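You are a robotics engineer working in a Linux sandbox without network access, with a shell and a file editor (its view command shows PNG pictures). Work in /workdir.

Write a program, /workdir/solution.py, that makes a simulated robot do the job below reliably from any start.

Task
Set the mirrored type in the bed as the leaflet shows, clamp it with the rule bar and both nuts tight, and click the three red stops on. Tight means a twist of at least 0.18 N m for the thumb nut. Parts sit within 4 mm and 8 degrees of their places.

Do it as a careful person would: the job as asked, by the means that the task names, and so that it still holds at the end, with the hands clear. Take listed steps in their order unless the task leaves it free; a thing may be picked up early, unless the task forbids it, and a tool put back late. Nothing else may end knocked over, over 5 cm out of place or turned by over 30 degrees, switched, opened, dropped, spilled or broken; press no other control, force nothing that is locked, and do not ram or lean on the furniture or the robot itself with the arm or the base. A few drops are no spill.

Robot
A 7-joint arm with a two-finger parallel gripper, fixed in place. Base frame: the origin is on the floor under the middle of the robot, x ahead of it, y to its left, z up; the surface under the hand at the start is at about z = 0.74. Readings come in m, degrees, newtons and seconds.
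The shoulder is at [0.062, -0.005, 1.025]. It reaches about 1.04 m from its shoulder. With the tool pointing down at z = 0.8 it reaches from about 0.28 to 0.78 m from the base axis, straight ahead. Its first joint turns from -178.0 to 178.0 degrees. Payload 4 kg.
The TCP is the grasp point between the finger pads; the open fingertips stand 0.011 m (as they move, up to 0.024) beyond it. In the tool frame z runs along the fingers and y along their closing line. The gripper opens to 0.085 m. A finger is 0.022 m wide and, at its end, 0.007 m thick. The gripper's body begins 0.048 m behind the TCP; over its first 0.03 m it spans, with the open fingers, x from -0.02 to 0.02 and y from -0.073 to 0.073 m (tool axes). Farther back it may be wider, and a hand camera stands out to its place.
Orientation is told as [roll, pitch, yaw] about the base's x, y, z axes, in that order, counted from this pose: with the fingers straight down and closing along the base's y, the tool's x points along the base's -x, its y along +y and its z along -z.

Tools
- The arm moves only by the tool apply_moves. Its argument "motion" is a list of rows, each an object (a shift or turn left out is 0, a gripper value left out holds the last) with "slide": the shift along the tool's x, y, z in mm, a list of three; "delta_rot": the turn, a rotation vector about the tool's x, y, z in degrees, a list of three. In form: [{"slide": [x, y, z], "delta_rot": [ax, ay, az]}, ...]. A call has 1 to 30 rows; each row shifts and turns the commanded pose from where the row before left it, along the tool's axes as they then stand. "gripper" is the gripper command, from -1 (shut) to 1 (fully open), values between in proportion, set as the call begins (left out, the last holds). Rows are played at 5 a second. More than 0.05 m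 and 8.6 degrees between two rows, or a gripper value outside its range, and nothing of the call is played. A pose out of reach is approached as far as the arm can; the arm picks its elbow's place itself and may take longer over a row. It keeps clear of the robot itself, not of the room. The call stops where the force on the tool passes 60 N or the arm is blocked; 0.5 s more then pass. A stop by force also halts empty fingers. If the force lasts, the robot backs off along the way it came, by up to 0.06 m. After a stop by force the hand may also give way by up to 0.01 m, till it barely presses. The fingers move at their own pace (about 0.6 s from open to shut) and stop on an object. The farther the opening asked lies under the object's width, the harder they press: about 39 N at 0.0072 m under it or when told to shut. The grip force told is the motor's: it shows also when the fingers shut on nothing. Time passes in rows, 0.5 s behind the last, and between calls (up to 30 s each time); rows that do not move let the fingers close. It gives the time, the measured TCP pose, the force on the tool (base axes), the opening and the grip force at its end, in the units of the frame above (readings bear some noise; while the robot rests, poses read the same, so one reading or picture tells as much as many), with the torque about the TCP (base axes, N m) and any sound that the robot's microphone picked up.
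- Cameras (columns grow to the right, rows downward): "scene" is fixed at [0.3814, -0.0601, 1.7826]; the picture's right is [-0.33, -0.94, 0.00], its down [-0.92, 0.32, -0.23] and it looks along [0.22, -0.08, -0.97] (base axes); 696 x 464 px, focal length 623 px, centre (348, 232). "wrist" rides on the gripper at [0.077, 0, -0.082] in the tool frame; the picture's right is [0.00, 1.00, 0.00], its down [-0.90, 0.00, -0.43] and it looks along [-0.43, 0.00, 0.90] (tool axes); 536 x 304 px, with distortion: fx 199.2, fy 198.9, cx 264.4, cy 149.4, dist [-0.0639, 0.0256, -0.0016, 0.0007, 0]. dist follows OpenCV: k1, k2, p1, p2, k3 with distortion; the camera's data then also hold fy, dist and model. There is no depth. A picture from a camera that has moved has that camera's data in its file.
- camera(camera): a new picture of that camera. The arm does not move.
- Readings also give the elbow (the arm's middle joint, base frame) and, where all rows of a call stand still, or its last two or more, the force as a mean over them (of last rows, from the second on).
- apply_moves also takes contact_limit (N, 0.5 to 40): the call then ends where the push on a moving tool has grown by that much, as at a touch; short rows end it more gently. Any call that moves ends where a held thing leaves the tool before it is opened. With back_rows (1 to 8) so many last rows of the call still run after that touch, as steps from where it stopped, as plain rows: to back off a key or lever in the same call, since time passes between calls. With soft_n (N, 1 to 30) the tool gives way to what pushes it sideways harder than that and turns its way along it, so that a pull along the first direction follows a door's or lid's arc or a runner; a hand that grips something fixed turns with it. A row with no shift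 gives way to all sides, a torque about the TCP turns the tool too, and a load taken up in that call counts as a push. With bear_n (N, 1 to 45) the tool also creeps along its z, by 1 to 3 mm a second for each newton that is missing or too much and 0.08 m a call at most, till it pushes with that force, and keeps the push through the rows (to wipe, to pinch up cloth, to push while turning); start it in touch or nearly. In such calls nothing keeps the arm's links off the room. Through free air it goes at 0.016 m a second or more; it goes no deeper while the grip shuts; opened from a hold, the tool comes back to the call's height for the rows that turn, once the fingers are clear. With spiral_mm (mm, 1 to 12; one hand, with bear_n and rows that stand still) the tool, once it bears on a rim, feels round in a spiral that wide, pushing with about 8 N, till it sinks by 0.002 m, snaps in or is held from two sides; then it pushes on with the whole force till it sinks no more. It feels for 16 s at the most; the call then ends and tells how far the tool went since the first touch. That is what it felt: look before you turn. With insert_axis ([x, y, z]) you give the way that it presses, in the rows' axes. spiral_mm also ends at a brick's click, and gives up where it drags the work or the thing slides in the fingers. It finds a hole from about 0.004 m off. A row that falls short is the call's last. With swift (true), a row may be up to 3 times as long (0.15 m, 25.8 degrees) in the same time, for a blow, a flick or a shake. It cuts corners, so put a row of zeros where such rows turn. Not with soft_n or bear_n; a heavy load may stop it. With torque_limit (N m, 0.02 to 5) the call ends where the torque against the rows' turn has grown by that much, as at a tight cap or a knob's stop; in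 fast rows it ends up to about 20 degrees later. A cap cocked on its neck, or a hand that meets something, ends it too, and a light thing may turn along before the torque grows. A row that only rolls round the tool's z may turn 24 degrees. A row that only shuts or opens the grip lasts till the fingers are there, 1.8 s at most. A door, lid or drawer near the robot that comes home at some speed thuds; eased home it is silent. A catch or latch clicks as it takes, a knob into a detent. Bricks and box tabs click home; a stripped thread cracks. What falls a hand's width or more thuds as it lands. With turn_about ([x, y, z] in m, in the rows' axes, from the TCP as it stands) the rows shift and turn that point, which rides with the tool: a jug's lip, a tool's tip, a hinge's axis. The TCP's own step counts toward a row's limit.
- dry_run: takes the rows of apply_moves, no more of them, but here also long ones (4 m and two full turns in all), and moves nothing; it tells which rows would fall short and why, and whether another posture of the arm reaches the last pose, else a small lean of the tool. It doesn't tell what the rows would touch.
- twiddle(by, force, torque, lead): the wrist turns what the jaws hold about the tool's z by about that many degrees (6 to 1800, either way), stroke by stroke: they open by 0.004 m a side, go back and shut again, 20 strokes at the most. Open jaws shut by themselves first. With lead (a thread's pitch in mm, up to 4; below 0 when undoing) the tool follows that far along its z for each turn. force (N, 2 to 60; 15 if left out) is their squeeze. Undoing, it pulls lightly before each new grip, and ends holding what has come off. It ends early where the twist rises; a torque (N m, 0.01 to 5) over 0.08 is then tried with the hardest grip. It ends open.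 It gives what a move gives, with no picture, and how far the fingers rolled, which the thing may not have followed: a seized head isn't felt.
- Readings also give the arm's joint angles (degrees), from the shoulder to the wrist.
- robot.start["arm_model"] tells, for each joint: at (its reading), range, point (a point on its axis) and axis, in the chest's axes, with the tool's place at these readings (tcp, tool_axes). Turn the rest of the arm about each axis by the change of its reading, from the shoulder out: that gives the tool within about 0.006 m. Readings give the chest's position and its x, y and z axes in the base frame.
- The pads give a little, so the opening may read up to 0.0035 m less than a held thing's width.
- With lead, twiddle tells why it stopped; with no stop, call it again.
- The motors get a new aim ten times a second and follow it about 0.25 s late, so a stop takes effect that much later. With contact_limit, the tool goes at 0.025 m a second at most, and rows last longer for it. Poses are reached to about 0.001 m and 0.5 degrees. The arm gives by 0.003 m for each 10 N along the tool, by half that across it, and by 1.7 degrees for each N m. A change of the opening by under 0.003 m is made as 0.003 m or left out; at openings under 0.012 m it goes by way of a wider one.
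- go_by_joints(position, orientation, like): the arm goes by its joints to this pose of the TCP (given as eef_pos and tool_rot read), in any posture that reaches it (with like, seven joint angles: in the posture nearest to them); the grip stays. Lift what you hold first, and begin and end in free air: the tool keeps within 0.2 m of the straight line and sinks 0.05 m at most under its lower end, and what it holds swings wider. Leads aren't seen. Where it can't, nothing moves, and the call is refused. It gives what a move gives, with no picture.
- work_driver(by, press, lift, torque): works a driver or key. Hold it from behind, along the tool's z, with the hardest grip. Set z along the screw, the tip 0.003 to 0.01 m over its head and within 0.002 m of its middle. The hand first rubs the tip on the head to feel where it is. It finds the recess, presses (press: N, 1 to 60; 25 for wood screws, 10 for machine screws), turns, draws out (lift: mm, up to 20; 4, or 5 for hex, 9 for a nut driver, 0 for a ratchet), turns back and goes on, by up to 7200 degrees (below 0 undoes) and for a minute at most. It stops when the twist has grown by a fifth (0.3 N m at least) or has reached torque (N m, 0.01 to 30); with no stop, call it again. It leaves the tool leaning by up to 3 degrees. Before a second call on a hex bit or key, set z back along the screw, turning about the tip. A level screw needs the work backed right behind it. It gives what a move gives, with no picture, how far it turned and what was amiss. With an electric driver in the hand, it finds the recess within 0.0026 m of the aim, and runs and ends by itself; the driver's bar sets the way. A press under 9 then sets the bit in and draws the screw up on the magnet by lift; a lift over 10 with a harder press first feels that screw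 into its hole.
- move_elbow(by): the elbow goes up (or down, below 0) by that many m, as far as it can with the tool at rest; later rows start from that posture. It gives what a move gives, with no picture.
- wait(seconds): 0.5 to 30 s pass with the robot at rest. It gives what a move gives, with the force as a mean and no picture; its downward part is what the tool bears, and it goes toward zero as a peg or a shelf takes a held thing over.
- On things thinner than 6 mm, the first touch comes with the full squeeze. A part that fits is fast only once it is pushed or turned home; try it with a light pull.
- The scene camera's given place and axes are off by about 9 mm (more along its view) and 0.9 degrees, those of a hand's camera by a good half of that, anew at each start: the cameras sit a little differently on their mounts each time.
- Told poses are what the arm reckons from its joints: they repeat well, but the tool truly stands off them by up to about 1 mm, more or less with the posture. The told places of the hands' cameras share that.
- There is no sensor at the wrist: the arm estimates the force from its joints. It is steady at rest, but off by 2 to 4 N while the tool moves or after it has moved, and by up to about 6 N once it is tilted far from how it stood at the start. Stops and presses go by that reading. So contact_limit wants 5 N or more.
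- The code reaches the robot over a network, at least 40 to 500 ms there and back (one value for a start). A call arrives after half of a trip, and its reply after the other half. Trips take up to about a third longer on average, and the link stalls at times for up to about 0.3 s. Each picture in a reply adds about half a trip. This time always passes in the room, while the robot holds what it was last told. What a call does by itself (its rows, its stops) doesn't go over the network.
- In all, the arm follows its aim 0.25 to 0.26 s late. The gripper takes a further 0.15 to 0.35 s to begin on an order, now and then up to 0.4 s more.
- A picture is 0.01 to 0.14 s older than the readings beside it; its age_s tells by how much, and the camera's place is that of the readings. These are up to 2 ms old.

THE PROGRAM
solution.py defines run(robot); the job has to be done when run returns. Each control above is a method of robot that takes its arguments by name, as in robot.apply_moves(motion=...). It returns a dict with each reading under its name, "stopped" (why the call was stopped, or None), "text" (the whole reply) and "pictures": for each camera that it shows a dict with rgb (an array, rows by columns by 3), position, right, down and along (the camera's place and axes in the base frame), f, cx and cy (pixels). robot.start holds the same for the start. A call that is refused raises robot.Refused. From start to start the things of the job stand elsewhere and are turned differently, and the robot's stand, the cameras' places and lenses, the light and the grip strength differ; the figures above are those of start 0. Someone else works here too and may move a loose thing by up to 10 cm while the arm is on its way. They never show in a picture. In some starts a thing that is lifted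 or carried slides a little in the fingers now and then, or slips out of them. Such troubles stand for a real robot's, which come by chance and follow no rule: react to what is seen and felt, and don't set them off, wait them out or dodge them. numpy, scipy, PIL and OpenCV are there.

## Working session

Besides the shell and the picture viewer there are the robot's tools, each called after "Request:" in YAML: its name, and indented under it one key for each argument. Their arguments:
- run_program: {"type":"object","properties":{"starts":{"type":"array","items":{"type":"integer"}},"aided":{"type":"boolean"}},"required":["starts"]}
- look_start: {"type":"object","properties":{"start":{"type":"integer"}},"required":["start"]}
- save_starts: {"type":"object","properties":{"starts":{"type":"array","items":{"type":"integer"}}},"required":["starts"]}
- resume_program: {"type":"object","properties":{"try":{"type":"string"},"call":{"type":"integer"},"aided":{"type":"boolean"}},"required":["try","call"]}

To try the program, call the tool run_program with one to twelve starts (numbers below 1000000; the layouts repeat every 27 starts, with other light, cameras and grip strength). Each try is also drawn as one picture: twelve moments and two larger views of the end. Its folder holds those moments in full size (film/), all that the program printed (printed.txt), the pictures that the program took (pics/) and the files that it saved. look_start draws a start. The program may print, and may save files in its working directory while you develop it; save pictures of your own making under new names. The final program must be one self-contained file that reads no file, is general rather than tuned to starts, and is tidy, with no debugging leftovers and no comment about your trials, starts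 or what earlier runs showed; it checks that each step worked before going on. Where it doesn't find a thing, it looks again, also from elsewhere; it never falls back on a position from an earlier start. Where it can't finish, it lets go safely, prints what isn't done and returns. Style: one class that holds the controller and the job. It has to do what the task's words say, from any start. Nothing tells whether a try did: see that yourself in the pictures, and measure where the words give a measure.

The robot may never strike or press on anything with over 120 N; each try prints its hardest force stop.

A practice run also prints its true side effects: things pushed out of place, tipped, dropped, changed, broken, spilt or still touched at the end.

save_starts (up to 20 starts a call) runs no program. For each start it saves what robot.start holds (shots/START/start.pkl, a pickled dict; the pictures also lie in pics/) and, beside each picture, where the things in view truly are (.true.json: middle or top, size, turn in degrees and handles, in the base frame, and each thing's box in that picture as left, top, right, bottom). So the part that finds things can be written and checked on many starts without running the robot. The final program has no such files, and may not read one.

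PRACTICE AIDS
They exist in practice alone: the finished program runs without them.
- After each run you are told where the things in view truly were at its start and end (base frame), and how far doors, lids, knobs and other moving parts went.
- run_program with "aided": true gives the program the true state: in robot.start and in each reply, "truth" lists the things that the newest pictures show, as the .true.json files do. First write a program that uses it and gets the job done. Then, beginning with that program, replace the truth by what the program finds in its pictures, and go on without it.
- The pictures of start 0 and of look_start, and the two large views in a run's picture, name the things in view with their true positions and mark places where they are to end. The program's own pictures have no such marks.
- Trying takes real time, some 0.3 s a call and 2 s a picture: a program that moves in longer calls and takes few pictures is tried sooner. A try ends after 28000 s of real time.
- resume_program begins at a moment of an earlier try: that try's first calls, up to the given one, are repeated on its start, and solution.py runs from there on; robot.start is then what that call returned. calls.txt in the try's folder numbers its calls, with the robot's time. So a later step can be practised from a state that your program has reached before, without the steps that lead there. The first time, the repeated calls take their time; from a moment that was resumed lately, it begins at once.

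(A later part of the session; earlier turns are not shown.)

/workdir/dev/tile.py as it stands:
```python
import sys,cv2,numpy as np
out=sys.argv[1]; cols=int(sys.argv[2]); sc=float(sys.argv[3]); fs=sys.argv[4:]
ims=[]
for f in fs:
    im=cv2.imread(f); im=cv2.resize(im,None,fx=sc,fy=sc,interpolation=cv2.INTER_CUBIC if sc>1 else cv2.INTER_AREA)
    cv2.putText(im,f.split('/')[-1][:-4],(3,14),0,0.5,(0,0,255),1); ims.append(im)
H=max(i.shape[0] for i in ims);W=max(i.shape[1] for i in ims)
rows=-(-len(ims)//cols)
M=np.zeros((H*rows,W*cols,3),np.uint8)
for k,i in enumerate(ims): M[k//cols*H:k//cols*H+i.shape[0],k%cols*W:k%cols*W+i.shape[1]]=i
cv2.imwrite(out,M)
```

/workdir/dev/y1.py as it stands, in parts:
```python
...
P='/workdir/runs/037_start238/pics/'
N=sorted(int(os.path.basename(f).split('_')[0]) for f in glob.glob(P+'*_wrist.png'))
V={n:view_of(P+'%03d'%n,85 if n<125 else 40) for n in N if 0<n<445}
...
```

Request:
run_program:
  starts: [245,246,247,248,249,250,251,252,253,254,255,256]

```text
start 245: the program ran to its end; ended at 1688 s after 751 calls; force stops 0; side effects: none; picture: runs/040_start245/film.png
truly, at the start (base frame, m): type bed middle [0.603, 0.125, 0.764], turned -90.0 degrees; letter n block middle [0.646, 0.345, 0.761], turned -90.0 degrees; letter i block middle [0.573, 0.305, 0.761], turned -2.0 degrees; letter g block middle [0.735, -0.211, 0.757], turned -37.0 degrees; letter h block middle [0.707, 0.345, 0.761], turned 18.0 degrees; letter t block middle [0.646, 0.29, 0.761], turned 90.0 degrees; star block middle [0.765, -0.031, 0.761], turned 63.0 degrees; letter o block middle [0.551, 0.463, 0.757], turned -44.0 degrees; letter w block middle [0.764, 0.418, 0.761], turned -78.0 degrees; letter l block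 middle [0.653, 0.426, 0.761], turned -117.0 degrees; moon block middle [0.519, 0.293, 0.761], turned 76.0 degrees; brass rule bar middle [0.805, 0.207, 0.749], turned -92.0 degrees; thumb nut middle [0.595, -0.066, 0.754], turned 140.0 degrees; thumb nut middle [0.691, -0.109, 0.754], turned -179.0 degrees; lay stop middle [0.522, -0.11, 0.756], turned 103.0 degrees; lay stop middle [0.658, -0.19, 0.756], turned 102.0 degrees
truly, at the end (base frame, m): type bed middle [0.604, 0.125, 0.764], turned -90.0 degrees; letter n block middle [0.639, 0.082, 0.768], turned 90.0 degrees; letter i block middle [0.639, 0.101, 0.768], turned 90.0 degrees; letter g block middle [0.639, 0.12, 0.768], turned -90.0 degrees; letter h block middle [0.64, 0.144, 0.769], turned -90.0 degrees; letter t block middle [0.639, 0.168, 0.769], turned -90.0 degrees; star block middle [0.568, 0.077, 0.768], turned -90.0 degrees; letter o block middle [0.568, 0.098, 0.768], turned 90.0 degrees; letter w block middle [0.568, 0.129, 0.769], turned -90.0 degrees; letter l block middle [0.568, 0.156, 0.769], turned -90.0 degrees; moon block middle [0.568, 0.172, 0.769], turned -90.0 degrees; brass rule bar middle [0.604, 0.125, 0.771], turned -90.0 degrees; thumb nut middle [0.604, 0.217, 0.773], turned 129.0 degrees; thumb nut middle [0.603, 0.033, 0.773], turned 65.0 degrees; lay stop middle [0.659, 0.203, 0.772], turned 111.0 degrees; lay stop middle [0.531, 0.089, 0.772], turned 153.0 degrees
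The type is set and clamped, and the stops are on.

start 246: the program ran to its end; ended at 1838 s after 808 calls; force stops 0; side effects: none; picture: runs/040_start246/film.png
truly, at the start (base frame, m): type bed middle [0.484, 0.119, 0.764], turned 8.0 degrees; letter n block middle [0.58, 0.286, 0.761], turned -142.0 degrees; letter i block middle [0.701, 0.374, 0.761], turned 2.0 degrees; letter g block middle [0.497, -0.078, 0.761], turned -180.0 degrees; letter h block middle [0.735, 0.478, 0.752], turned 178.0 degrees; letter t block middle [0.663, 0.384, 0.761], turned 160.0 degrees; star block middle [0.762, 0.213, 0.752], turned -125.0 degrees; letter o block middle [0.468, 0.298, 0.761], turned 110.0 degrees; letter w block middle [0.622, 0.467, 0.756], turned 58.0 degrees; letter l block middle [0.654, 0.322, 0.761], turned -159.0 degrees; moon block middle [0.493, 0.438, 0.761], turned -49.0 degrees; brass rule bar middle [0.732, 0.062, 0.762], turned -99.0 degrees; thumb nut middle [0.518, -0.127, 0.754], turned -102.0 degrees; thumb nut middle [0.65, -0.148, 0.754], turned -19.0 degrees; lay stop middle [0.632, 0.215, 0.756], turned -132.0 degrees; lay stop middle [0.651, -0.022, 0.756], turned 147.0 degrees
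truly, at the end (base frame, m): type bed middle [0.485, 0.119, 0.764], turned 8.0 degrees; letter n block middle [0.523, 0.161, 0.768], turned -172.0 degrees; letter i block middle [0.503, 0.158, 0.768], turned 8.0 degrees; letter g block middle [0.485, 0.155, 0.768], turned 8.0 degrees; letter h block middle [0.461, 0.152, 0.768], turned 8.0 degrees; letter t block middle [0.437, 0.149, 0.769], turned 8.0 degrees; star block middle [0.538, 0.091, 0.768], turned 8.0 degrees; letter o block middle [0.516, 0.088, 0.768], turned -172.0 degrees; letter w block middle [0.486, 0.083, 0.768], turned 8.0 degrees; letter l block middle [0.46, 0.08, 0.769], turned 8.0 degrees; moon block middle [0.443, 0.077, 0.769], turned 8.0 degrees; brass rule bar middle [0.485, 0.12, 0.771], turned 8.0 degrees; thumb nut middle [0.576, 0.132, 0.773], turned -41.0 degrees; thumb nut middle [0.394, 0.107, 0.773], turned -170.0 degrees; lay stop middle [0.531, 0.053, 0.772], turned -23.0 degrees; lay stop middle [0.459, 0.043, 0.772], turned 119.0 degrees
The type is set and clamped, and the stops are on.

start 247: the program ran to its end; ended at 1456 s after 673 calls; force stops 0; side effects: none; picture: runs/040_start247/film.png
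truly, at the start (base frame, m): type bed middle [0.562, 0.039, 0.764], turned 100.0 degrees; letter n block middle [0.57, 0.371, 0.752], turned -76.0 degrees; letter i block middle [0.648, 0.314, 0.761], turned -106.0 degrees; letter g block middle [0.686, -0.252, 0.761], turned -91.0 degrees; letter h block middle [0.634, 0.223, 0.761], turned -89.0 degrees; letter t block middle [0.582, 0.295, 0.761], turned -91.0 degrees; star block middle [0.759, -0.004, 0.752], turned 177.0 degrees; letter o block middle [0.447, 0.23, 0.758], turned -128.0 degrees; letter w block middle [0.739, 0.343, 0.757], turned -162.0 degrees; letter l block middle [0.655, 0.369, 0.752], turned -142.0 degrees; moon block middle [0.642, 0.27, 0.761], turned -45.0 degrees; brass rule bar middle [0.701, 0.025, 0.766], turned -90.0 degrees; thumb nut middle [0.492, -0.285, 0.754], turned -106.0 degrees; thumb nut middle [0.466, -0.192, 0.754], turned 135.0 degrees; lay stop middle [0.534, -0.307, 0.747], turned -93.0 degrees; lay stop middle [0.607, -0.165, 0.756], turned -40.0 degrees
truly, at the end (base frame, m): type bed middle [0.562, 0.04, 0.764], turned 99.0 degrees; letter n block middle [0.52, 0.076, 0.768], turned -81.0 degrees; letter i block middle [0.523, 0.057, 0.768], turned -81.0 degrees; letter g block middle [0.526, 0.039, 0.768], turned 99.0 degrees; letter h block middle [0.53, 0.015, 0.769], turned 99.0 degrees; letter t block middle [0.533, -0.009, 0.769], turned 99.0 degrees; star block middle [0.589, 0.093, 0.768], turned 99.0 degrees; letter o block middle [0.593, 0.072, 0.768], turned 99.0 degrees; letter w block middle [0.598, 0.042, 0.768], turned 99.0 degrees; letter l block middle [0.602, 0.015, 0.769], turned 99.0 degrees; moon block middle [0.605, -0.002, 0.769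], turned 99.0 degrees; brass rule bar middle [0.561, 0.04, 0.771], turned 99.0 degrees; thumb nut middle [0.577, -0.051, 0.773], turned -131.0 degrees; thumb nut middle [0.547, 0.13, 0.773], turned 81.0 degrees; lay stop middle [0.627, 0.087, 0.772], turned 168.0 degrees; lay stop middle [0.639, 0.016, 0.772], turned 157.0 degrees
The type is set and clamped, and the stops are on.

start 248: the program ran to its end; ended at 820 s after 632 calls; force stops 0; side effects: none; picture: runs/040_start248/film.png
truly, at the start (base frame, m): type bed middle [0.581, 0.186, 0.764], turned 161.0 degrees; letter n block middle [0.567, 0.522, 0.752], turned -119.0 degrees; letter i block middle [0.67, 0.519, 0.752], turned -62.0 degrees; letter g block middle [0.647, 0.023, 0.761], turned -70.0 degrees; letter h block middle [0.699, 0.344, 0.761], turned 30.0 degrees; letter t block middle [0.631, 0.38, 0.761], turned 145.0 degrees; star block middle [0.791, 0.334, 0.757], turned -72.0 degrees; letter o block middle [0.498, 0.341, 0.758], turned 126.0 degrees; letter w block middle [0.693, 0.42, 0.761], turned 168.0 degrees; letter l block middle [0.564, 0.454, 0.761], turned -3.0 degrees; moon block middle [0.509, 0.396, 0.761], turned -125.0 degrees; brass rule bar middle [0.751, 0.175, 0.766], turned -90.0 degrees; thumb nut middle [0.516, 0.014, 0.754], turned -5.0 degrees; thumb nut middle [0.598, -0.118, 0.754], turned 86.0 degrees; lay stop middle [0.703, -0.054, 0.756], turned 140.0 degrees; lay stop middle [0.488, -0.088, 0.747], turned -175.0 degrees
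truly, at the end (base frame, m): type bed middle [0.581, 0.186, 0.764], turned 161.0 degrees; letter n block middle [0.528, 0.166, 0.769], turned 161.0 degrees; letter i block middle [0.546, 0.16, 0.769], turned 161.0 degrees; letter g block middle [0.564, 0.154, 0.769], turned 161.0 degrees; letter h block middle [0.587, 0.146, 0.769], turned 161.0 degrees; letter t block middle [0.61, 0.138, 0.769], turned 161.0 degrees; star block middle [0.547, 0.236, 0.769], turned 161.0 degrees; letter o block middle [0.567, 0.229, 0.769], turned -19.0 degrees; letter w block middle [0.672, 0.385, 0.761], turned 160.0 degrees; letter l block middle [0.564, 0.454, 0.761], turned -3.0 degrees; moon block middle [0.509, 0.396, 0.761], turned -125.0 degrees; brass rule bar middle [0.751, 0.175, 0.766], turned -90.0 degrees; thumb nut middle [0.516, 0.014, 0.754], turned -5.0 degrees; thumb nut middle [0.598, -0.118, 0.754], turned 86.0 degrees; lay stop middle [0.703, -0.053, 0.756], turned 92.0 degrees; lay stop middle [0.488, -0.088, 0.747], turned -175.0 degrees
Stopped: the W could not be taken.
Not done: W not in place, L not in place, moon not in place, rule bar not in place, first nut not in place, second nut not in place, first stop not in place, second stop not in place, third stop not in place, first nut not fast, second nut not fast, first stop not fast, second stop not fast, third stop not fast

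start 249: the program ran to its end; ended at 1718 s after 815 calls; force stops 0; side effects: none; picture: runs/040_start249/film.png
truly, at the start (base frame, m): type bed middle [0.461, 0.027, 0.764], turned -114.0 degrees; letter n block middle [0.699, 0.374, 0.752], turned 97.0 degrees; letter i block middle [0.463, 0.28, 0.761], turned 2.0 degrees; letter g block middle [0.477, -0.197, 0.761], turned -90.0 degrees; letter h block middle [0.647, 0.254, 0.761], turned 1.0 degrees; letter t block middle [0.572, 0.283, 0.761], turned 142.0 degrees; star block middle [0.725, 0.234, 0.761], turned -117.0 degrees; letter o block middle [0.524, 0.37, 0.752], turned 176.0 degrees; letter w block middle [0.588, 0.216, 0.761], turned 40.0 degrees; letter l block middle [0.591, 0.368, 0.749], turned 55.0 degrees; moon block middle [0.524, 0.222, 0.761], turned 119.0 degrees; brass rule bar middle [0.768, 0.052, 0.749], turned -100.0 degrees; thumb nut middle [0.606, -0.302, 0.751], turned -46.0 degrees; thumb nut middle [0.597, -0.22, 0.754], turned -128.0 degrees; lay stop middle [0.46, -0.15, 0.756], turned 108.0 degrees; lay stop middle [0.659, -0.168, 0.756], turned -172.0 degrees
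truly, at the end (base frame, m): type bed middle [0.46, 0.026, 0.764], turned -115.0 degrees; letter n block middle [0.474, -0.028, 0.768], turned -115.0 degrees; letter i block middle [0.483, -0.01, 0.768], turned 65.0 degrees; letter g block middle [0.49, 0.007, 0.768], turned -115.0 degrees; letter h block middle [0.5, 0.029, 0.768], turned 65.0 degrees; letter t block middle [0.51, 0.05, 0.769], turned -115.0 degrees; star block middle [0.407, -0.002, 0.768], turned -115.0 degrees; letter o block middle [0.416, 0.017, 0.768], turned -115.0 degrees; letter w block middle [0.429, 0.045, 0.768], turned -115.0 degrees; letter l block middle [0.44, 0.069, 0.768], turned -115.0 degrees; moon block middle [0.447, 0.085, 0.768], turned -115.0 degrees; brass rule bar middle [0.46, 0.026, 0.771], turned 65.0 degrees; thumb nut middle [0.421, -0.057, 0.773], turned 118.0 degrees; thumb nut middle [0.499, 0.11, 0.773], turned -70.0 degrees; lay stop middle [0.543, 0.074, 0.772], turned 132.0 degrees; lay stop middle [0.41, 0.089, 0.772], turned -144.0 degrees
The type is set and clamped, and the stops are on.

start 250: the program ran to its end; ended at 1730 s after 713 calls; force stops 0; side effects: none; picture: runs/040_start250/film.png
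truly, at the start (base frame, m): type bed middle [0.56, 0.031, 0.764], turned 168.0 degrees; letter n block middle [0.708, 0.242, 0.761], turned -65.0 degrees; letter i block middle [0.59, 0.341, 0.761], turned 44.0 degrees; letter g block middle [0.673, -0.25, 0.761], turned -167.0 degrees; letter h block middle [0.544, 0.285, 0.761], turned -98.0 degrees; letter t block middle [0.699, 0.182, 0.761], turned 101.0 degrees; star block middle [0.822, -0.05, 0.752], turned -76.0 degrees; letter o block middle [0.637, 0.193, 0.761], turned 19.0 degrees; letter w block middle [0.755, 0.321, 0.761], turned 56.0 degrees; letter l block middle [0.542, 0.181, 0.761], turned -178.0 degrees; moon block middle [0.548, 0.353, 0.758], turned 0.0 degrees; brass rule bar middle [0.751, 0.025, 0.766], turned -90.0 degrees; thumb nut middle [0.565, -0.131, 0.754], turned 7.0 degrees; thumb nut middle [0.609, -0.118, 0.754], turned -47.0 degrees; lay stop middle [0.497, -0.237, 0.747], turned 162.0 degrees; lay stop middle [0.592, -0.195, 0.756], turned 147.0 degrees
truly, at the end (base frame, m): type bed middle [0.56, 0.032, 0.764], turned 168.0 degrees; letter n block middle [0.51, 0.005, 0.768], turned -12.0 degrees; letter i block middle [0.529, 0.002, 0.768], turned -12.0 degrees; letter g block middle [0.547, -0.002, 0.768], turned 168.0 degrees; letter h block middle [0.571, -0.007, 0.769], turned 168.0 degrees; letter t block middle [0.594, -0.013, 0.769], turned 168.0 degrees; star block middle [0.52, 0.077, 0.768], turned 168.0 degrees; letter o block middle [0.541, 0.073, 0.768], turned -12.0 degrees; letter w block middle [0.571, 0.066, 0.769], turned 168.0 degrees; letter l block middle [0.597, 0.06, 0.769], turned 168.0 degrees; moon block middle [0.613, 0.057, 0.769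], turned 168.0 degrees; brass rule bar middle [0.56, 0.031, 0.771], turned -12.0 degrees; thumb nut middle [0.65, 0.012, 0.773], turned -95.0 degrees; thumb nut middle [0.47, 0.051, 0.773], turned 168.0 degrees; lay stop middle [0.54, 0.11, 0.772], turned 96.0 degrees; lay stop middle [0.624, -0.039, 0.772], turned 165.0 degrees
The type is set and clamped, and the stops are on.

start 251: the program ran to its end; ended at 1494 s after 666 calls; force stops 0; side effects: none; picture: runs/040_start251/film.png
truly, at the start (base frame, m): type bed middle [0.553, 0.025, 0.764], turned -90.0 degrees; letter n block middle [0.741, 0.347, 0.756], turned -162.0 degrees; letter i block middle [0.543, 0.257, 0.761], turned -46.0 degrees; letter g block middle [0.445, -0.217, 0.757], turned 110.0 degrees; letter h block middle [0.692, 0.274, 0.761], turned -27.0 degrees; letter t block middle [0.511, 0.196, 0.761], turned -52.0 degrees; star block middle [0.767, 0.108, 0.752], turned 11.0 degrees; letter o block middle [0.523, 0.359, 0.757], turned -35.0 degrees; letter w block middle [0.662, 0.188, 0.761], turned 36.0 degrees; letter l block middle [0.461, 0.261, 0.761], turned 166.0 degrees; moon block middle [0.658, 0.364, 0.756], turned 33.0 degrees; brass rule bar middle [0.729, -0.056, 0.763], turned -60.0 degrees; thumb nut middle [0.658, -0.133, 0.754], turned 66.0 degrees; thumb nut middle [0.667, -0.203, 0.754], turned -176.0 degrees; lay stop middle [0.494, -0.191, 0.756], turned -150.0 degrees; lay stop middle [0.599, -0.171, 0.756], turned -132.0 degrees
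truly, at the end (base frame, m): type bed middle [0.553, 0.025, 0.764], turned -90.0 degrees; letter n block middle [0.589, -0.018, 0.768], turned -90.0 degrees; letter i block middle [0.589, 0.001, 0.768], turned 90.0 degrees; letter g block middle [0.589, 0.02, 0.768], turned -90.0 degrees; letter h block middle [0.589, 0.044, 0.769], turned -90.0 degrees; letter t block middle [0.59, 0.068, 0.769], turned -90.0 degrees; star block middle [0.518, -0.023, 0.768], turned -90.0 degrees; letter o block middle [0.518, -0.002, 0.768], turned -90.0 degrees; letter w block middle [0.518, 0.029, 0.768], turned -90.0 degrees; letter l block middle [0.517, 0.055, 0.769], turned -90.0 degrees; moon block middle [0.517, 0.072, 0.769], turned -90.0 degrees; brass rule bar middle [0.554, 0.024, 0.771], turned 90.0 degrees; thumb nut middle [0.554, 0.117, 0.773], turned -163.0 degrees; thumb nut middle [0.553, -0.067, 0.773], turned 168.0 degrees; lay stop middle [0.481, -0.011, 0.772], turned -65.0 degrees; lay stop middle [0.482, 0.061, 0.772], turned -63.0 degrees
The type is set and clamped, and the stops are on.

start 252: the program ran to its end; ended at 1686 s after 735 calls; force stops 0; side effects: none; picture: runs/040_start252/film.png
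truly, at the start (base frame, m): type bed middle [0.508, 0.159, 0.764], turned -172.0 degrees; letter n block middle [0.595, 0.52, 0.752], turned -180.0 degrees; letter i block middle [0.513, 0.45, 0.761], turned -90.0 degrees; letter g block middle [0.647, -0.06, 0.761], turned 147.0 degrees; letter h block middle [0.647, 0.396, 0.761], turned -150.0 degrees; letter t block middle [0.596, 0.34, 0.761], turned 90.0 degrees; star block middle [0.679, 0.055, 0.761], turned -132.0 degrees; letter o block middle [0.45, 0.343, 0.758], turned 149.0 degrees; letter w block middle [0.671, 0.512, 0.757], turned -168.0 degrees; letter l block middle [0.578, 0.434, 0.761], turned 106.0 degrees; moon block middle [0.43, 0.425, 0.747], turned 166.0 degrees; brass rule bar middle [0.741, -0.002, 0.754], turned 88.0 degrees; thumb nut middle [0.565, -0.052, 0.754], turned 145.0 degrees; thumb nut middle [0.47, -0.085, 0.754], turned -27.0 degrees; lay stop middle [0.472, 0.013, 0.756], turned -168.0 degrees; lay stop middle [0.552, 0.001, 0.756], turned 142.0 degrees
truly, at the end (base frame, m): type bed middle [0.508, 0.159, 0.764], turned -172.0 degrees; letter n block middle [0.47, 0.117, 0.768], turned 8.0 degrees; letter i block middle [0.489, 0.12, 0.768], turned -172.0 degrees; letter g block middle [0.508, 0.123, 0.768], turned -172.0 degrees; letter h block middle [0.532, 0.126, 0.769], turned -172.0 degrees; letter t block middle [0.555, 0.129, 0.769], turned -172.0 degrees; star block middle [0.456, 0.188, 0.768], turned -172.0 degrees; letter o block middle [0.477, 0.191, 0.768], turned 8.0 degrees; letter w block middle [0.507, 0.195, 0.768], turned -172.0 degrees; letter l block middle [0.534, 0.198, 0.769], turned -171.0 degrees; moon block middle [0.551, 0.201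, 0.769], turned -171.0 degrees; brass rule bar middle [0.508, 0.158, 0.771], turned 8.0 degrees; thumb nut middle [0.599, 0.171, 0.773], turned 34.0 degrees; thumb nut middle [0.417, 0.147, 0.773], turned 145.0 degrees; lay stop middle [0.534, 0.235, 0.772], turned -131.0 degrees; lay stop middle [0.463, 0.225, 0.772], turned -87.0 degrees
The type is set and clamped, and the stops are on.

start 253: the program ran to its end; ended at 1701 s after 753 calls; force stops 0; side effects: none; picture: runs/040_start253/film.png
truly, at the start (base frame, m): type bed middle [0.534, -0.048, 0.764], turned 1.0 degrees; letter n block middle [0.655, 0.231, 0.761], turned 13.0 degrees; letter i block middle [0.603, 0.315, 0.752], turned -104.0 degrees; letter g block middle [0.585, -0.323, 0.761], turned -35.0 degrees; letter h block middle [0.478, 0.185, 0.752], turned 167.0 degrees; letter t block middle [0.515, 0.097, 0.761], turned 141.0 degrees; star block middle [0.759, 0.152, 0.761], turned -156.0 degrees; letter o block middle [0.663, 0.312, 0.752], turned -99.0 degrees; letter w block middle [0.785, 0.233, 0.759], turned -93.0 degrees; letter l block middle [0.699, 0.252, 0.761], turned 8.0 degrees; moon block middle [0.537, 0.324, 0.747], turned -41.0 degrees; brass rule bar middle [0.775, 0.005, 0.764], turned -111.0 degrees; thumb nut middle [0.677, -0.32, 0.754], turned 58.0 degrees; thumb nut middle [0.634, -0.169, 0.754], turned -92.0 degrees; lay stop middle [0.497, -0.203, 0.747], turned -162.0 degrees; lay stop middle [0.624, -0.211, 0.756], turned -51.0 degrees
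truly, at the end (base frame, m): type bed middle [0.535, -0.048, 0.764], turned 1.0 degrees; letter n block middle [0.578, -0.011, 0.768], turned 1.0 degrees; letter i block middle [0.558, -0.012, 0.768], turned 1.0 degrees; letter g block middle [0.54, -0.012, 0.768], turned 1.0 degrees; letter h block middle [0.515, -0.012, 0.768], turned 1.0 degrees; letter t block middle [0.492, -0.013, 0.769], turned 1.0 degrees; star block middle [0.584, -0.082, 0.768], turned 1.0 degrees; letter o block middle [0.562, -0.083, 0.768], turned 1.0 degrees; letter w block middle [0.532, -0.083, 0.768], turned 1.0 degrees; letter l block middle [0.505, -0.084, 0.769], turned 1.0 degrees; moon block middle [0.489, -0.085, 0.769], turned 2.0 degrees; brass rule bar middle [0.536, -0.047, 0.771], turned 1.0 degrees; thumb nut middle [0.627, -0.046, 0.773], turned -121.0 degrees; thumb nut middle [0.443, -0.05, 0.773], turned -29.0 degrees; lay stop middle [0.573, -0.119, 0.772], turned 67.0 degrees; lay stop middle [0.456, 0.006, 0.772], turned -30.0 degrees
The type is set and clamped, and the stops are on.

start 254: the program ran to its end; ended at 1541 s after 754 calls; force stops 0; side effects: none; picture: runs/040_start254/film.png
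truly, at the start (base frame, m): type bed middle [0.482, 0.078, 0.764], turned 25.0 degrees; letter n block middle [0.445, 0.239, 0.757], turned -75.0 degrees; letter i block middle [0.709, 0.358, 0.761], turned -119.0 degrees; letter g block middle [0.494, -0.094, 0.761], turned 95.0 degrees; letter h block middle [0.609, 0.239, 0.761], turned 108.0 degrees; letter t block middle [0.666, 0.421, 0.752], turned 177.0 degrees; star block middle [0.76, 0.226, 0.752], turned 175.0 degrees; letter o block middle [0.553, 0.348, 0.761], turned 92.0 degrees; letter w block middle [0.459, 0.298, 0.761], turned 63.0 degrees; letter l block middle [0.614, 0.383, 0.761], turned -121.0 degrees; moon block middle [0.532, 0.423, 0.752], turned -161.0 degrees; brass rule bar middle [0.701, 0.075, 0.766], turned -90.0 degrees; thumb nut middle [0.665, -0.073, 0.754], turned -179.0 degrees; thumb nut middle [0.546, -0.274, 0.745], turned 105.0 degrees; lay stop middle [0.472, -0.165, 0.756], turned 103.0 degrees; lay stop middle [0.651, 0.045, 0.756], turned 11.0 degrees
truly, at the end (base frame, m): type bed middle [0.483, 0.078, 0.764], turned 24.0 degrees; letter n block middle [0.507, 0.129, 0.768], turned -156.0 degrees; letter i block middle [0.489, 0.121, 0.768], turned -156.0 degrees; letter g block middle [0.472, 0.114, 0.768], turned 24.0 degrees; letter h block middle [0.45, 0.103, 0.768], turned -155.0 degrees; letter t block middle [0.429, 0.093, 0.769], turned 24.0 degrees; star block middle [0.541, 0.066, 0.768], turned 24.0 degrees; letter o block middle [0.522, 0.057, 0.768], turned 24.0 degrees; letter w block middle [0.494, 0.044, 0.768], turned 24.0 degrees; letter l block middle [0.47, 0.033, 0.769], turned 24.0 degrees; moon block middle [0.453, 0.025, 0.769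], turned 25.0 degrees; brass rule bar middle [0.483, 0.079, 0.771], turned 24.0 degrees; thumb nut middle [0.399, 0.04, 0.773], turned -25.0 degrees; thumb nut middle [0.566, 0.117, 0.773], turned 160.0 degrees; lay stop middle [0.48, -0.002, 0.772], turned -59.0 degrees; lay stop middle [0.545, 0.028, 0.772], turned 90.0 degrees
The type is set and clamped, and the stops are on.

start 255: the program ran to its end; ended at 1680 s after 816 calls; force stops 0; side effects: none; picture: runs/040_start255/film.png
truly, at the start (base frame, m): type bed middle [0.553, 0.125, 0.764], turned -90.0 degrees; letter n block middle [0.516, 0.365, 0.761], turned -20.0 degrees; letter i block middle [0.716, 0.475, 0.752], turned 167.0 degrees; letter g block middle [0.604, -0.04, 0.761], turned 161.0 degrees; letter h block middle [0.547, 0.47, 0.752], turned 84.0 degrees; letter t block middle [0.617, 0.47, 0.752], turned 94.0 degrees; star block middle [0.767, 0.103, 0.752], turned 75.0 degrees; letter o block middle [0.634, 0.339, 0.761], turned -52.0 degrees; letter w block middle [0.699, 0.359, 0.761], turned -16.0 degrees; letter l block middle [0.641, 0.409, 0.761], turned 170.0 degrees; moon block middle [0.459, 0.386, 0.761], turned -156.0 degrees; brass rule bar middle [0.701, 0.125, 0.766], turned -90.0 degrees; thumb nut middle [0.542, -0.025, 0.754], turned -68.0 degrees; thumb nut middle [0.452, -0.029, 0.752], turned -82.0 degrees; lay stop middle [0.664, -0.057, 0.756], turned 83.0 degrees; lay stop middle [0.534, -0.13, 0.756], turned 176.0 degrees
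truly, at the end (base frame, m): type bed middle [0.554, 0.125, 0.764], turned -90.0 degrees; letter n block middle [0.589, 0.082, 0.768], turned -90.0 degrees; letter i block middle [0.589, 0.101, 0.768], turned 90.0 degrees; letter g block middle [0.59, 0.12, 0.768], turned -90.0 degrees; letter h block middle [0.59, 0.144, 0.769], turned 90.0 degrees; letter t block middle [0.59, 0.168, 0.769], turned -90.0 degrees; star block middle [0.517, 0.077, 0.768], turned -90.0 degrees; letter o block middle [0.518, 0.098, 0.768], turned -90.0 degrees; letter w block middle [0.518, 0.129, 0.769], turned -90.0 degrees; letter l block middle [0.518, 0.155, 0.769], turned -90.0 degrees; moon block middle [0.518, 0.172, 0.769], turned -90.0 degrees; brass rule bar middle [0.554, 0.125, 0.771], turned 90.0 degrees; thumb nut middle [0.554, 0.217, 0.773], turned -25.0 degrees; thumb nut middle [0.554, 0.033, 0.773], turned -160.0 degrees; lay stop middle [0.482, 0.089, 0.772], turned 167.0 degrees; lay stop middle [0.482, 0.161, 0.772], turned -26.0 degrees
The type is set and clamped, and the stops are on.

start 256: the program ran to its end; ended at 1554 s after 689 calls; force stops 0; side effects: none; picture: runs/040_start256/film.png
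truly, at the start (base frame, m): type bed middle [0.486, 0.01, 0.764], turned 83.0 degrees; letter n block middle [0.645, 0.063, 0.761], turned 61.0 degrees; letter i block middle [0.539, 0.304, 0.761], turned 109.0 degrees; letter g block middle [0.561, -0.22, 0.761], turned 43.0 degrees; letter h block middle [0.451, 0.236, 0.759], turned 133.0 degrees; letter t block middle [0.581, 0.194, 0.761], turned -9.0 degrees; star block middle [0.772, 0.158, 0.752], turned 176.0 degrees; letter o block middle [0.535, 0.374, 0.752], turned 140.0 degrees; letter w block middle [0.597, 0.264, 0.761], turned -176.0 degrees; letter l block middle [0.732, 0.372, 0.752], turned -103.0 degrees; moon block middle [0.648, 0.156, 0.761], turned 151.0 degrees; brass rule bar middle [0.701, 0.025, 0.766], turned -90.0 degrees; thumb nut middle [0.683, -0.206, 0.754], turned -11.0 degrees; thumb nut middle [0.65, -0.287, 0.754], turned 47.0 degrees; lay stop middle [0.517, -0.267, 0.756], turned -72.0 degrees; lay stop middle [0.476, -0.216, 0.756], turned -157.0 degrees
truly, at the end (base frame, m): type bed middle [0.487, 0.011, 0.764], turned 82.0 degrees; letter n block middle [0.457, 0.058, 0.768], turned 82.0 degrees; letter i block middle [0.454, 0.039, 0.768], turned -98.0 degrees; letter g block middle [0.452, 0.021, 0.768], turned 82.0 degrees; letter h block middle [0.448, -0.004, 0.769], turned 83.0 degrees; letter t block middle [0.445, -0.028, 0.769], turned 83.0 degrees; star block middle [0.528, 0.054, 0.768], turned 82.0 degrees; letter o block middle [0.525, 0.032, 0.768], turned -98.0 degrees; letter w block middle [0.521, 0.002, 0.768], turned 82.0 degrees; letter l block middle [0.518, -0.024, 0.769], turned 82.0 degrees; moon block middle [0.516, -0.04, 0.769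], turned 82.0 degrees; brass rule bar middle [0.486, 0.011, 0.771], turned 82.0 degrees; thumb nut middle [0.499, 0.102, 0.773], turned -56.0 degrees; thumb nut middle [0.474, -0.08, 0.773], turned 6.0 degrees; lay stop middle [0.553, -0.034, 0.772], turned -31.0 degrees; lay stop middle [0.422, -0.059, 0.772], turned 99.0 degrees
The type is set and clamped, and the stops are on.
```

```bash
cd /workdir; cd runs/040_start248/pics; ls *_wrist.png | sort -n | sed 's/_wrist.png//' | tr '\n' ' '; python /workdir/dev/tile.py /workdir/dev/a.png 4 0.75 $(ls *_wrist.png | sort -n | tail -90 | head -24); echo; grep -v apply_moves ../calls.txt | awk '$1>300{printf "%s:%s:%s ", $1,$2,substr($4,1,3)}' | cut -c1-2500
```

```text
000 005 009 013 016 020 023 028 033 038 044 047 051 054 057 061 064 067 071 075 078 081 085 088 091 095 098 101 108 117 129 134 144 155 165 178 183 192 205 210 218 229 235 243 255 259 272 281 291 302 307 316 327 331 340 349 358 367 376 385 393 403 411 421 429 438 447 456 464 474 482 491 500 509 517 527 535 544 552 562 570 579 588 597 605 614 623 632 640 649 658 667 675 
301:426.9:dry 303:428.8:cam 310:438.8:dry 312:440.5:cam 318:447.9:dry 320:449.6:cam 327:458.9:dry 329:460.5:cam 335:467.6:dry 337:469.3:cam 344:479.2:dry 346:480.9:cam 352:487.9:dry 354:489.6:cam 361:498.5:dry 363:500.2:cam 369:507.6:dry 371:509.3:cam 378:518.7:dry 380:520.5:cam 386:528.0:dry 388:529.7:cam 395:538.8:dry 397:540.5:cam 403:548.0:dry 405:549.7:cam 412:558.8:dry 414:560.5:cam 420:567.8:dry 422:569.5:cam 429:578.7:dry 431:580.4:cam 437:588.1:dry 439:589.8:cam 446:599.0:dry 448:600.8:cam 454:608.1:dry 456:609.8:cam 463:619.3:dry 465:621.0:cam 471:628.8:dry 473:630.4:cam 480:639.6:dry 482:641.3:cam 488:649.1:dry 490:650.8:cam 497:660.1:dry 499:661.8:cam 505:669.4:dry 507:671.1:cam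 514:680.2:dry 516:681.9:cam 522:689.5:dry 524:691.1:cam 531:700.6:dry 533:702.3:cam 539:709.7:dry 541:711.4:cam 548:720.3:dry 550:722.0:cam 556:729.7:dry 558:731.4:cam 565:740.8:dry 567:742.5:cam 573:750.3:dry 575:752.1:cam 582:761.0:dry 584:762.6:cam 590:770.2:dry 592:771.9:cam 599:781.4:dry 601:783.1:cam 607:790.5:dry 609:792.1:cam 616:801.1:dry 618:802.8:cam 624:810.3:dry 626:812.0:cam 
```

View /workdir/dev/a.png

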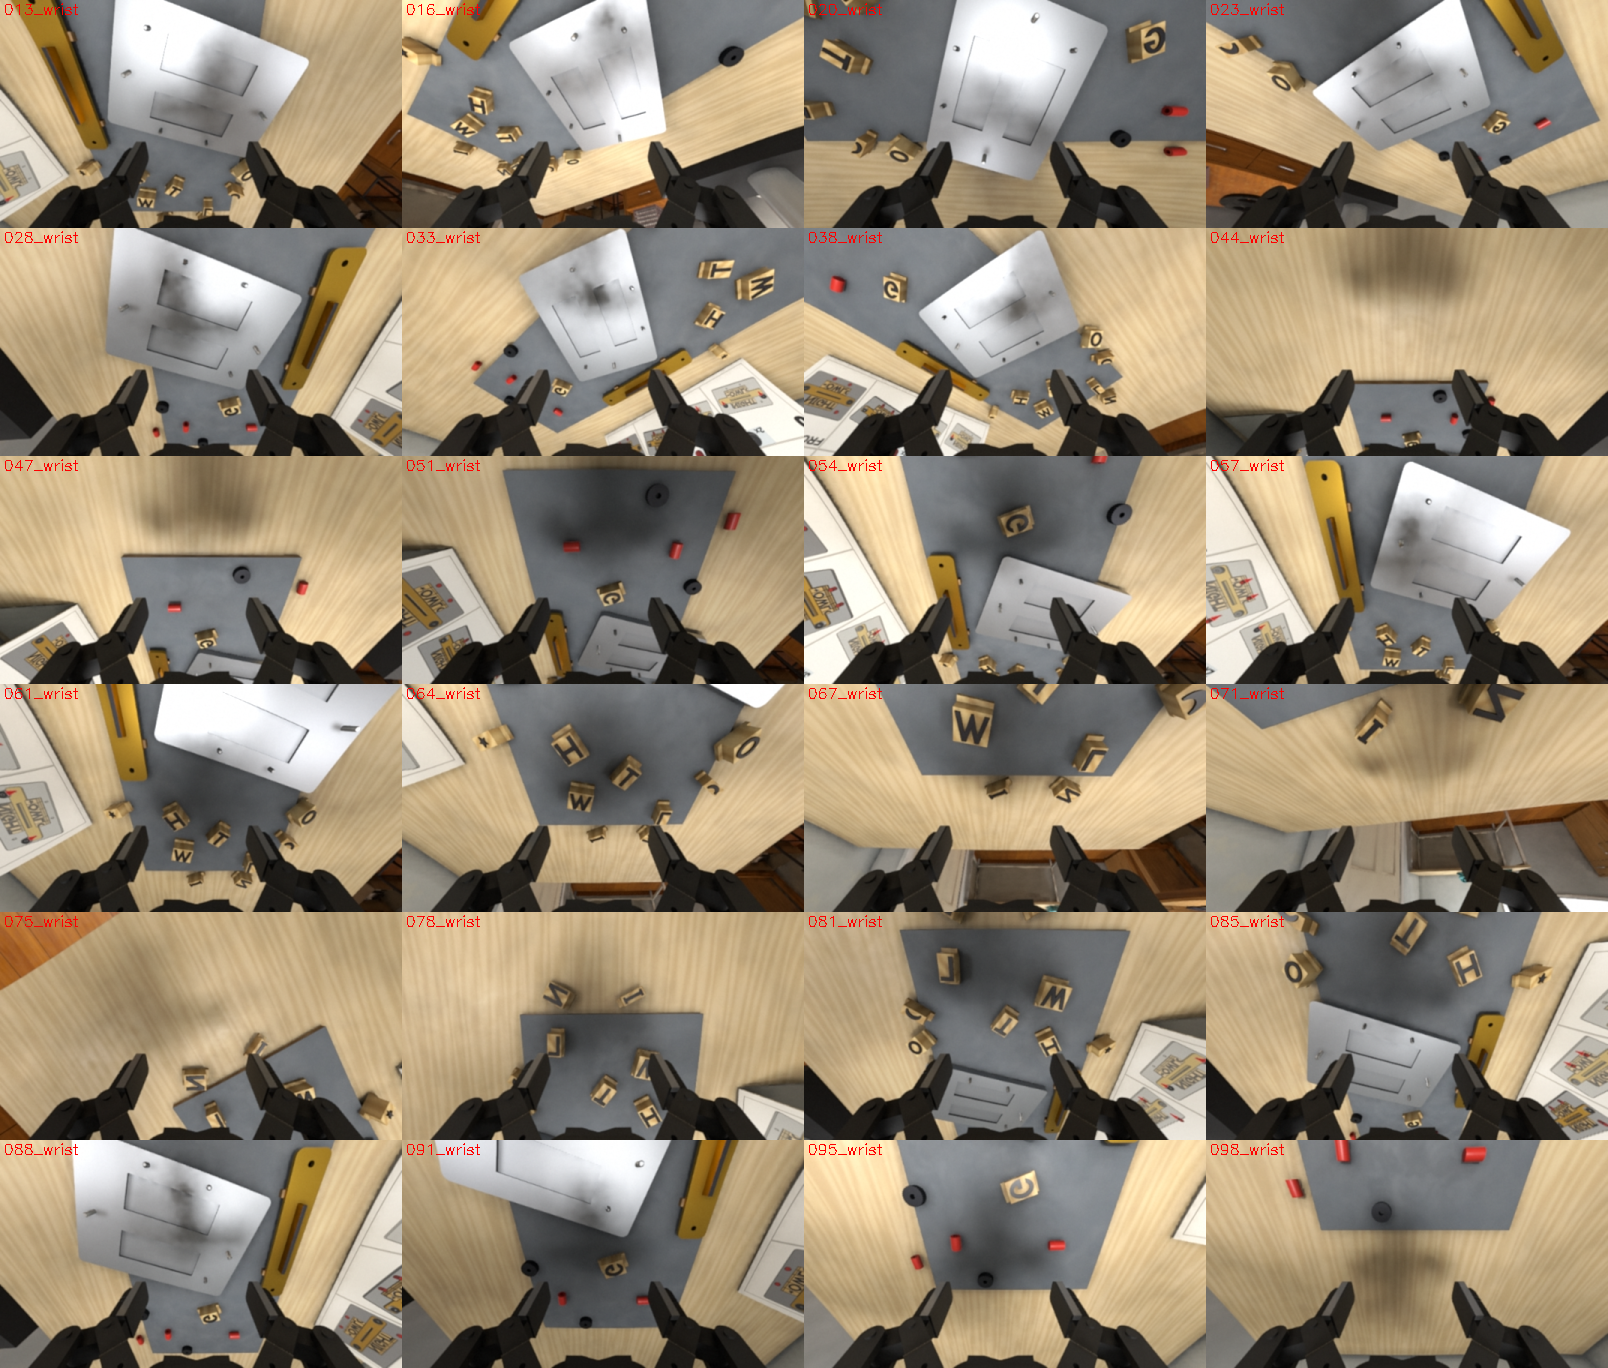

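```bash
cd /workdir/runs/040_start248/pics; python /workdir/dev/tile.py /workdir/dev/a.png 4 0.75 $(for n in 327 331 340 349 358 367 376 385 393 403 667 675; do echo ${n}_wrist.png; done)
```

```text
(no output)
```

View /workdir/dev/a.png

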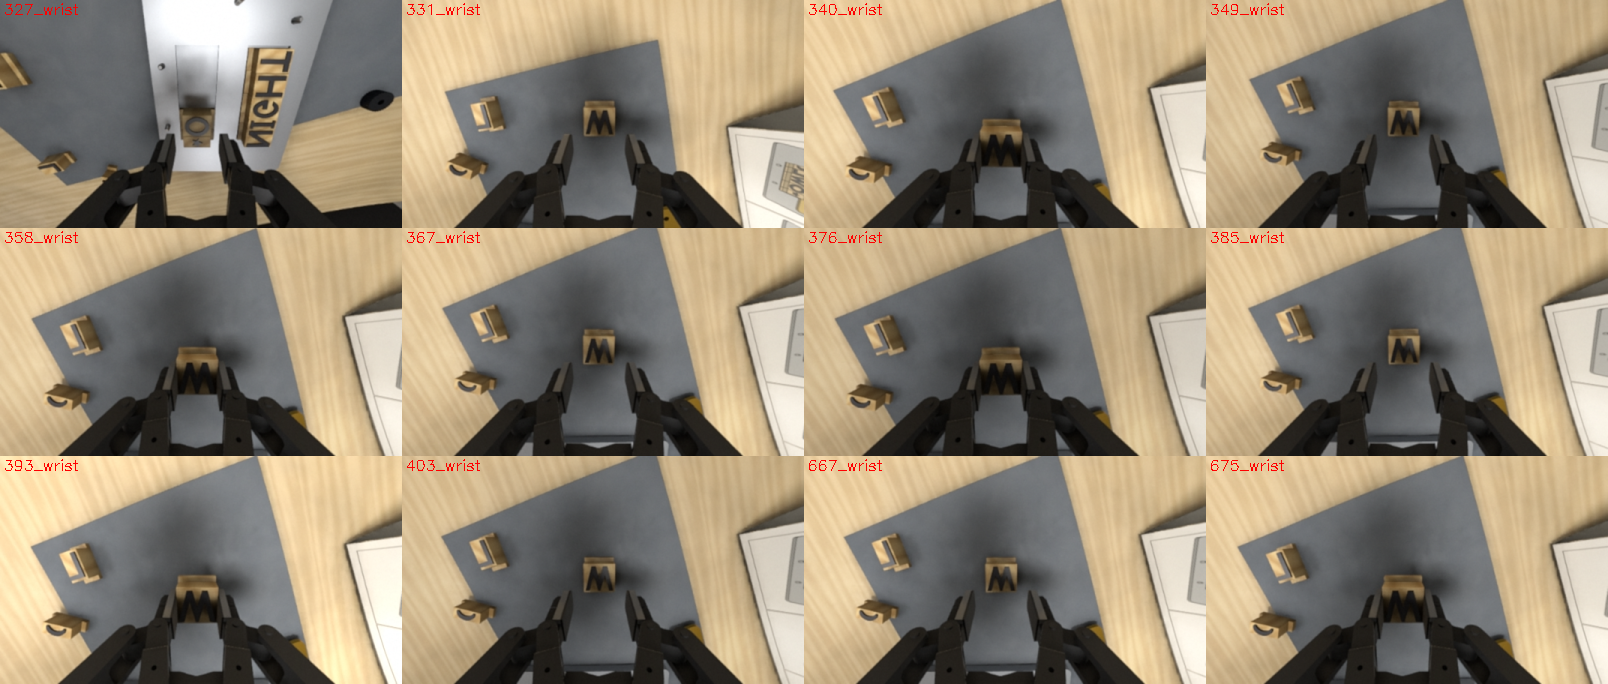

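Request:
save_starts:
  starts: [248]

```text
shots/248: start.pkl, pics/000_scene.true.json, pics/000_wrist.true.json
```

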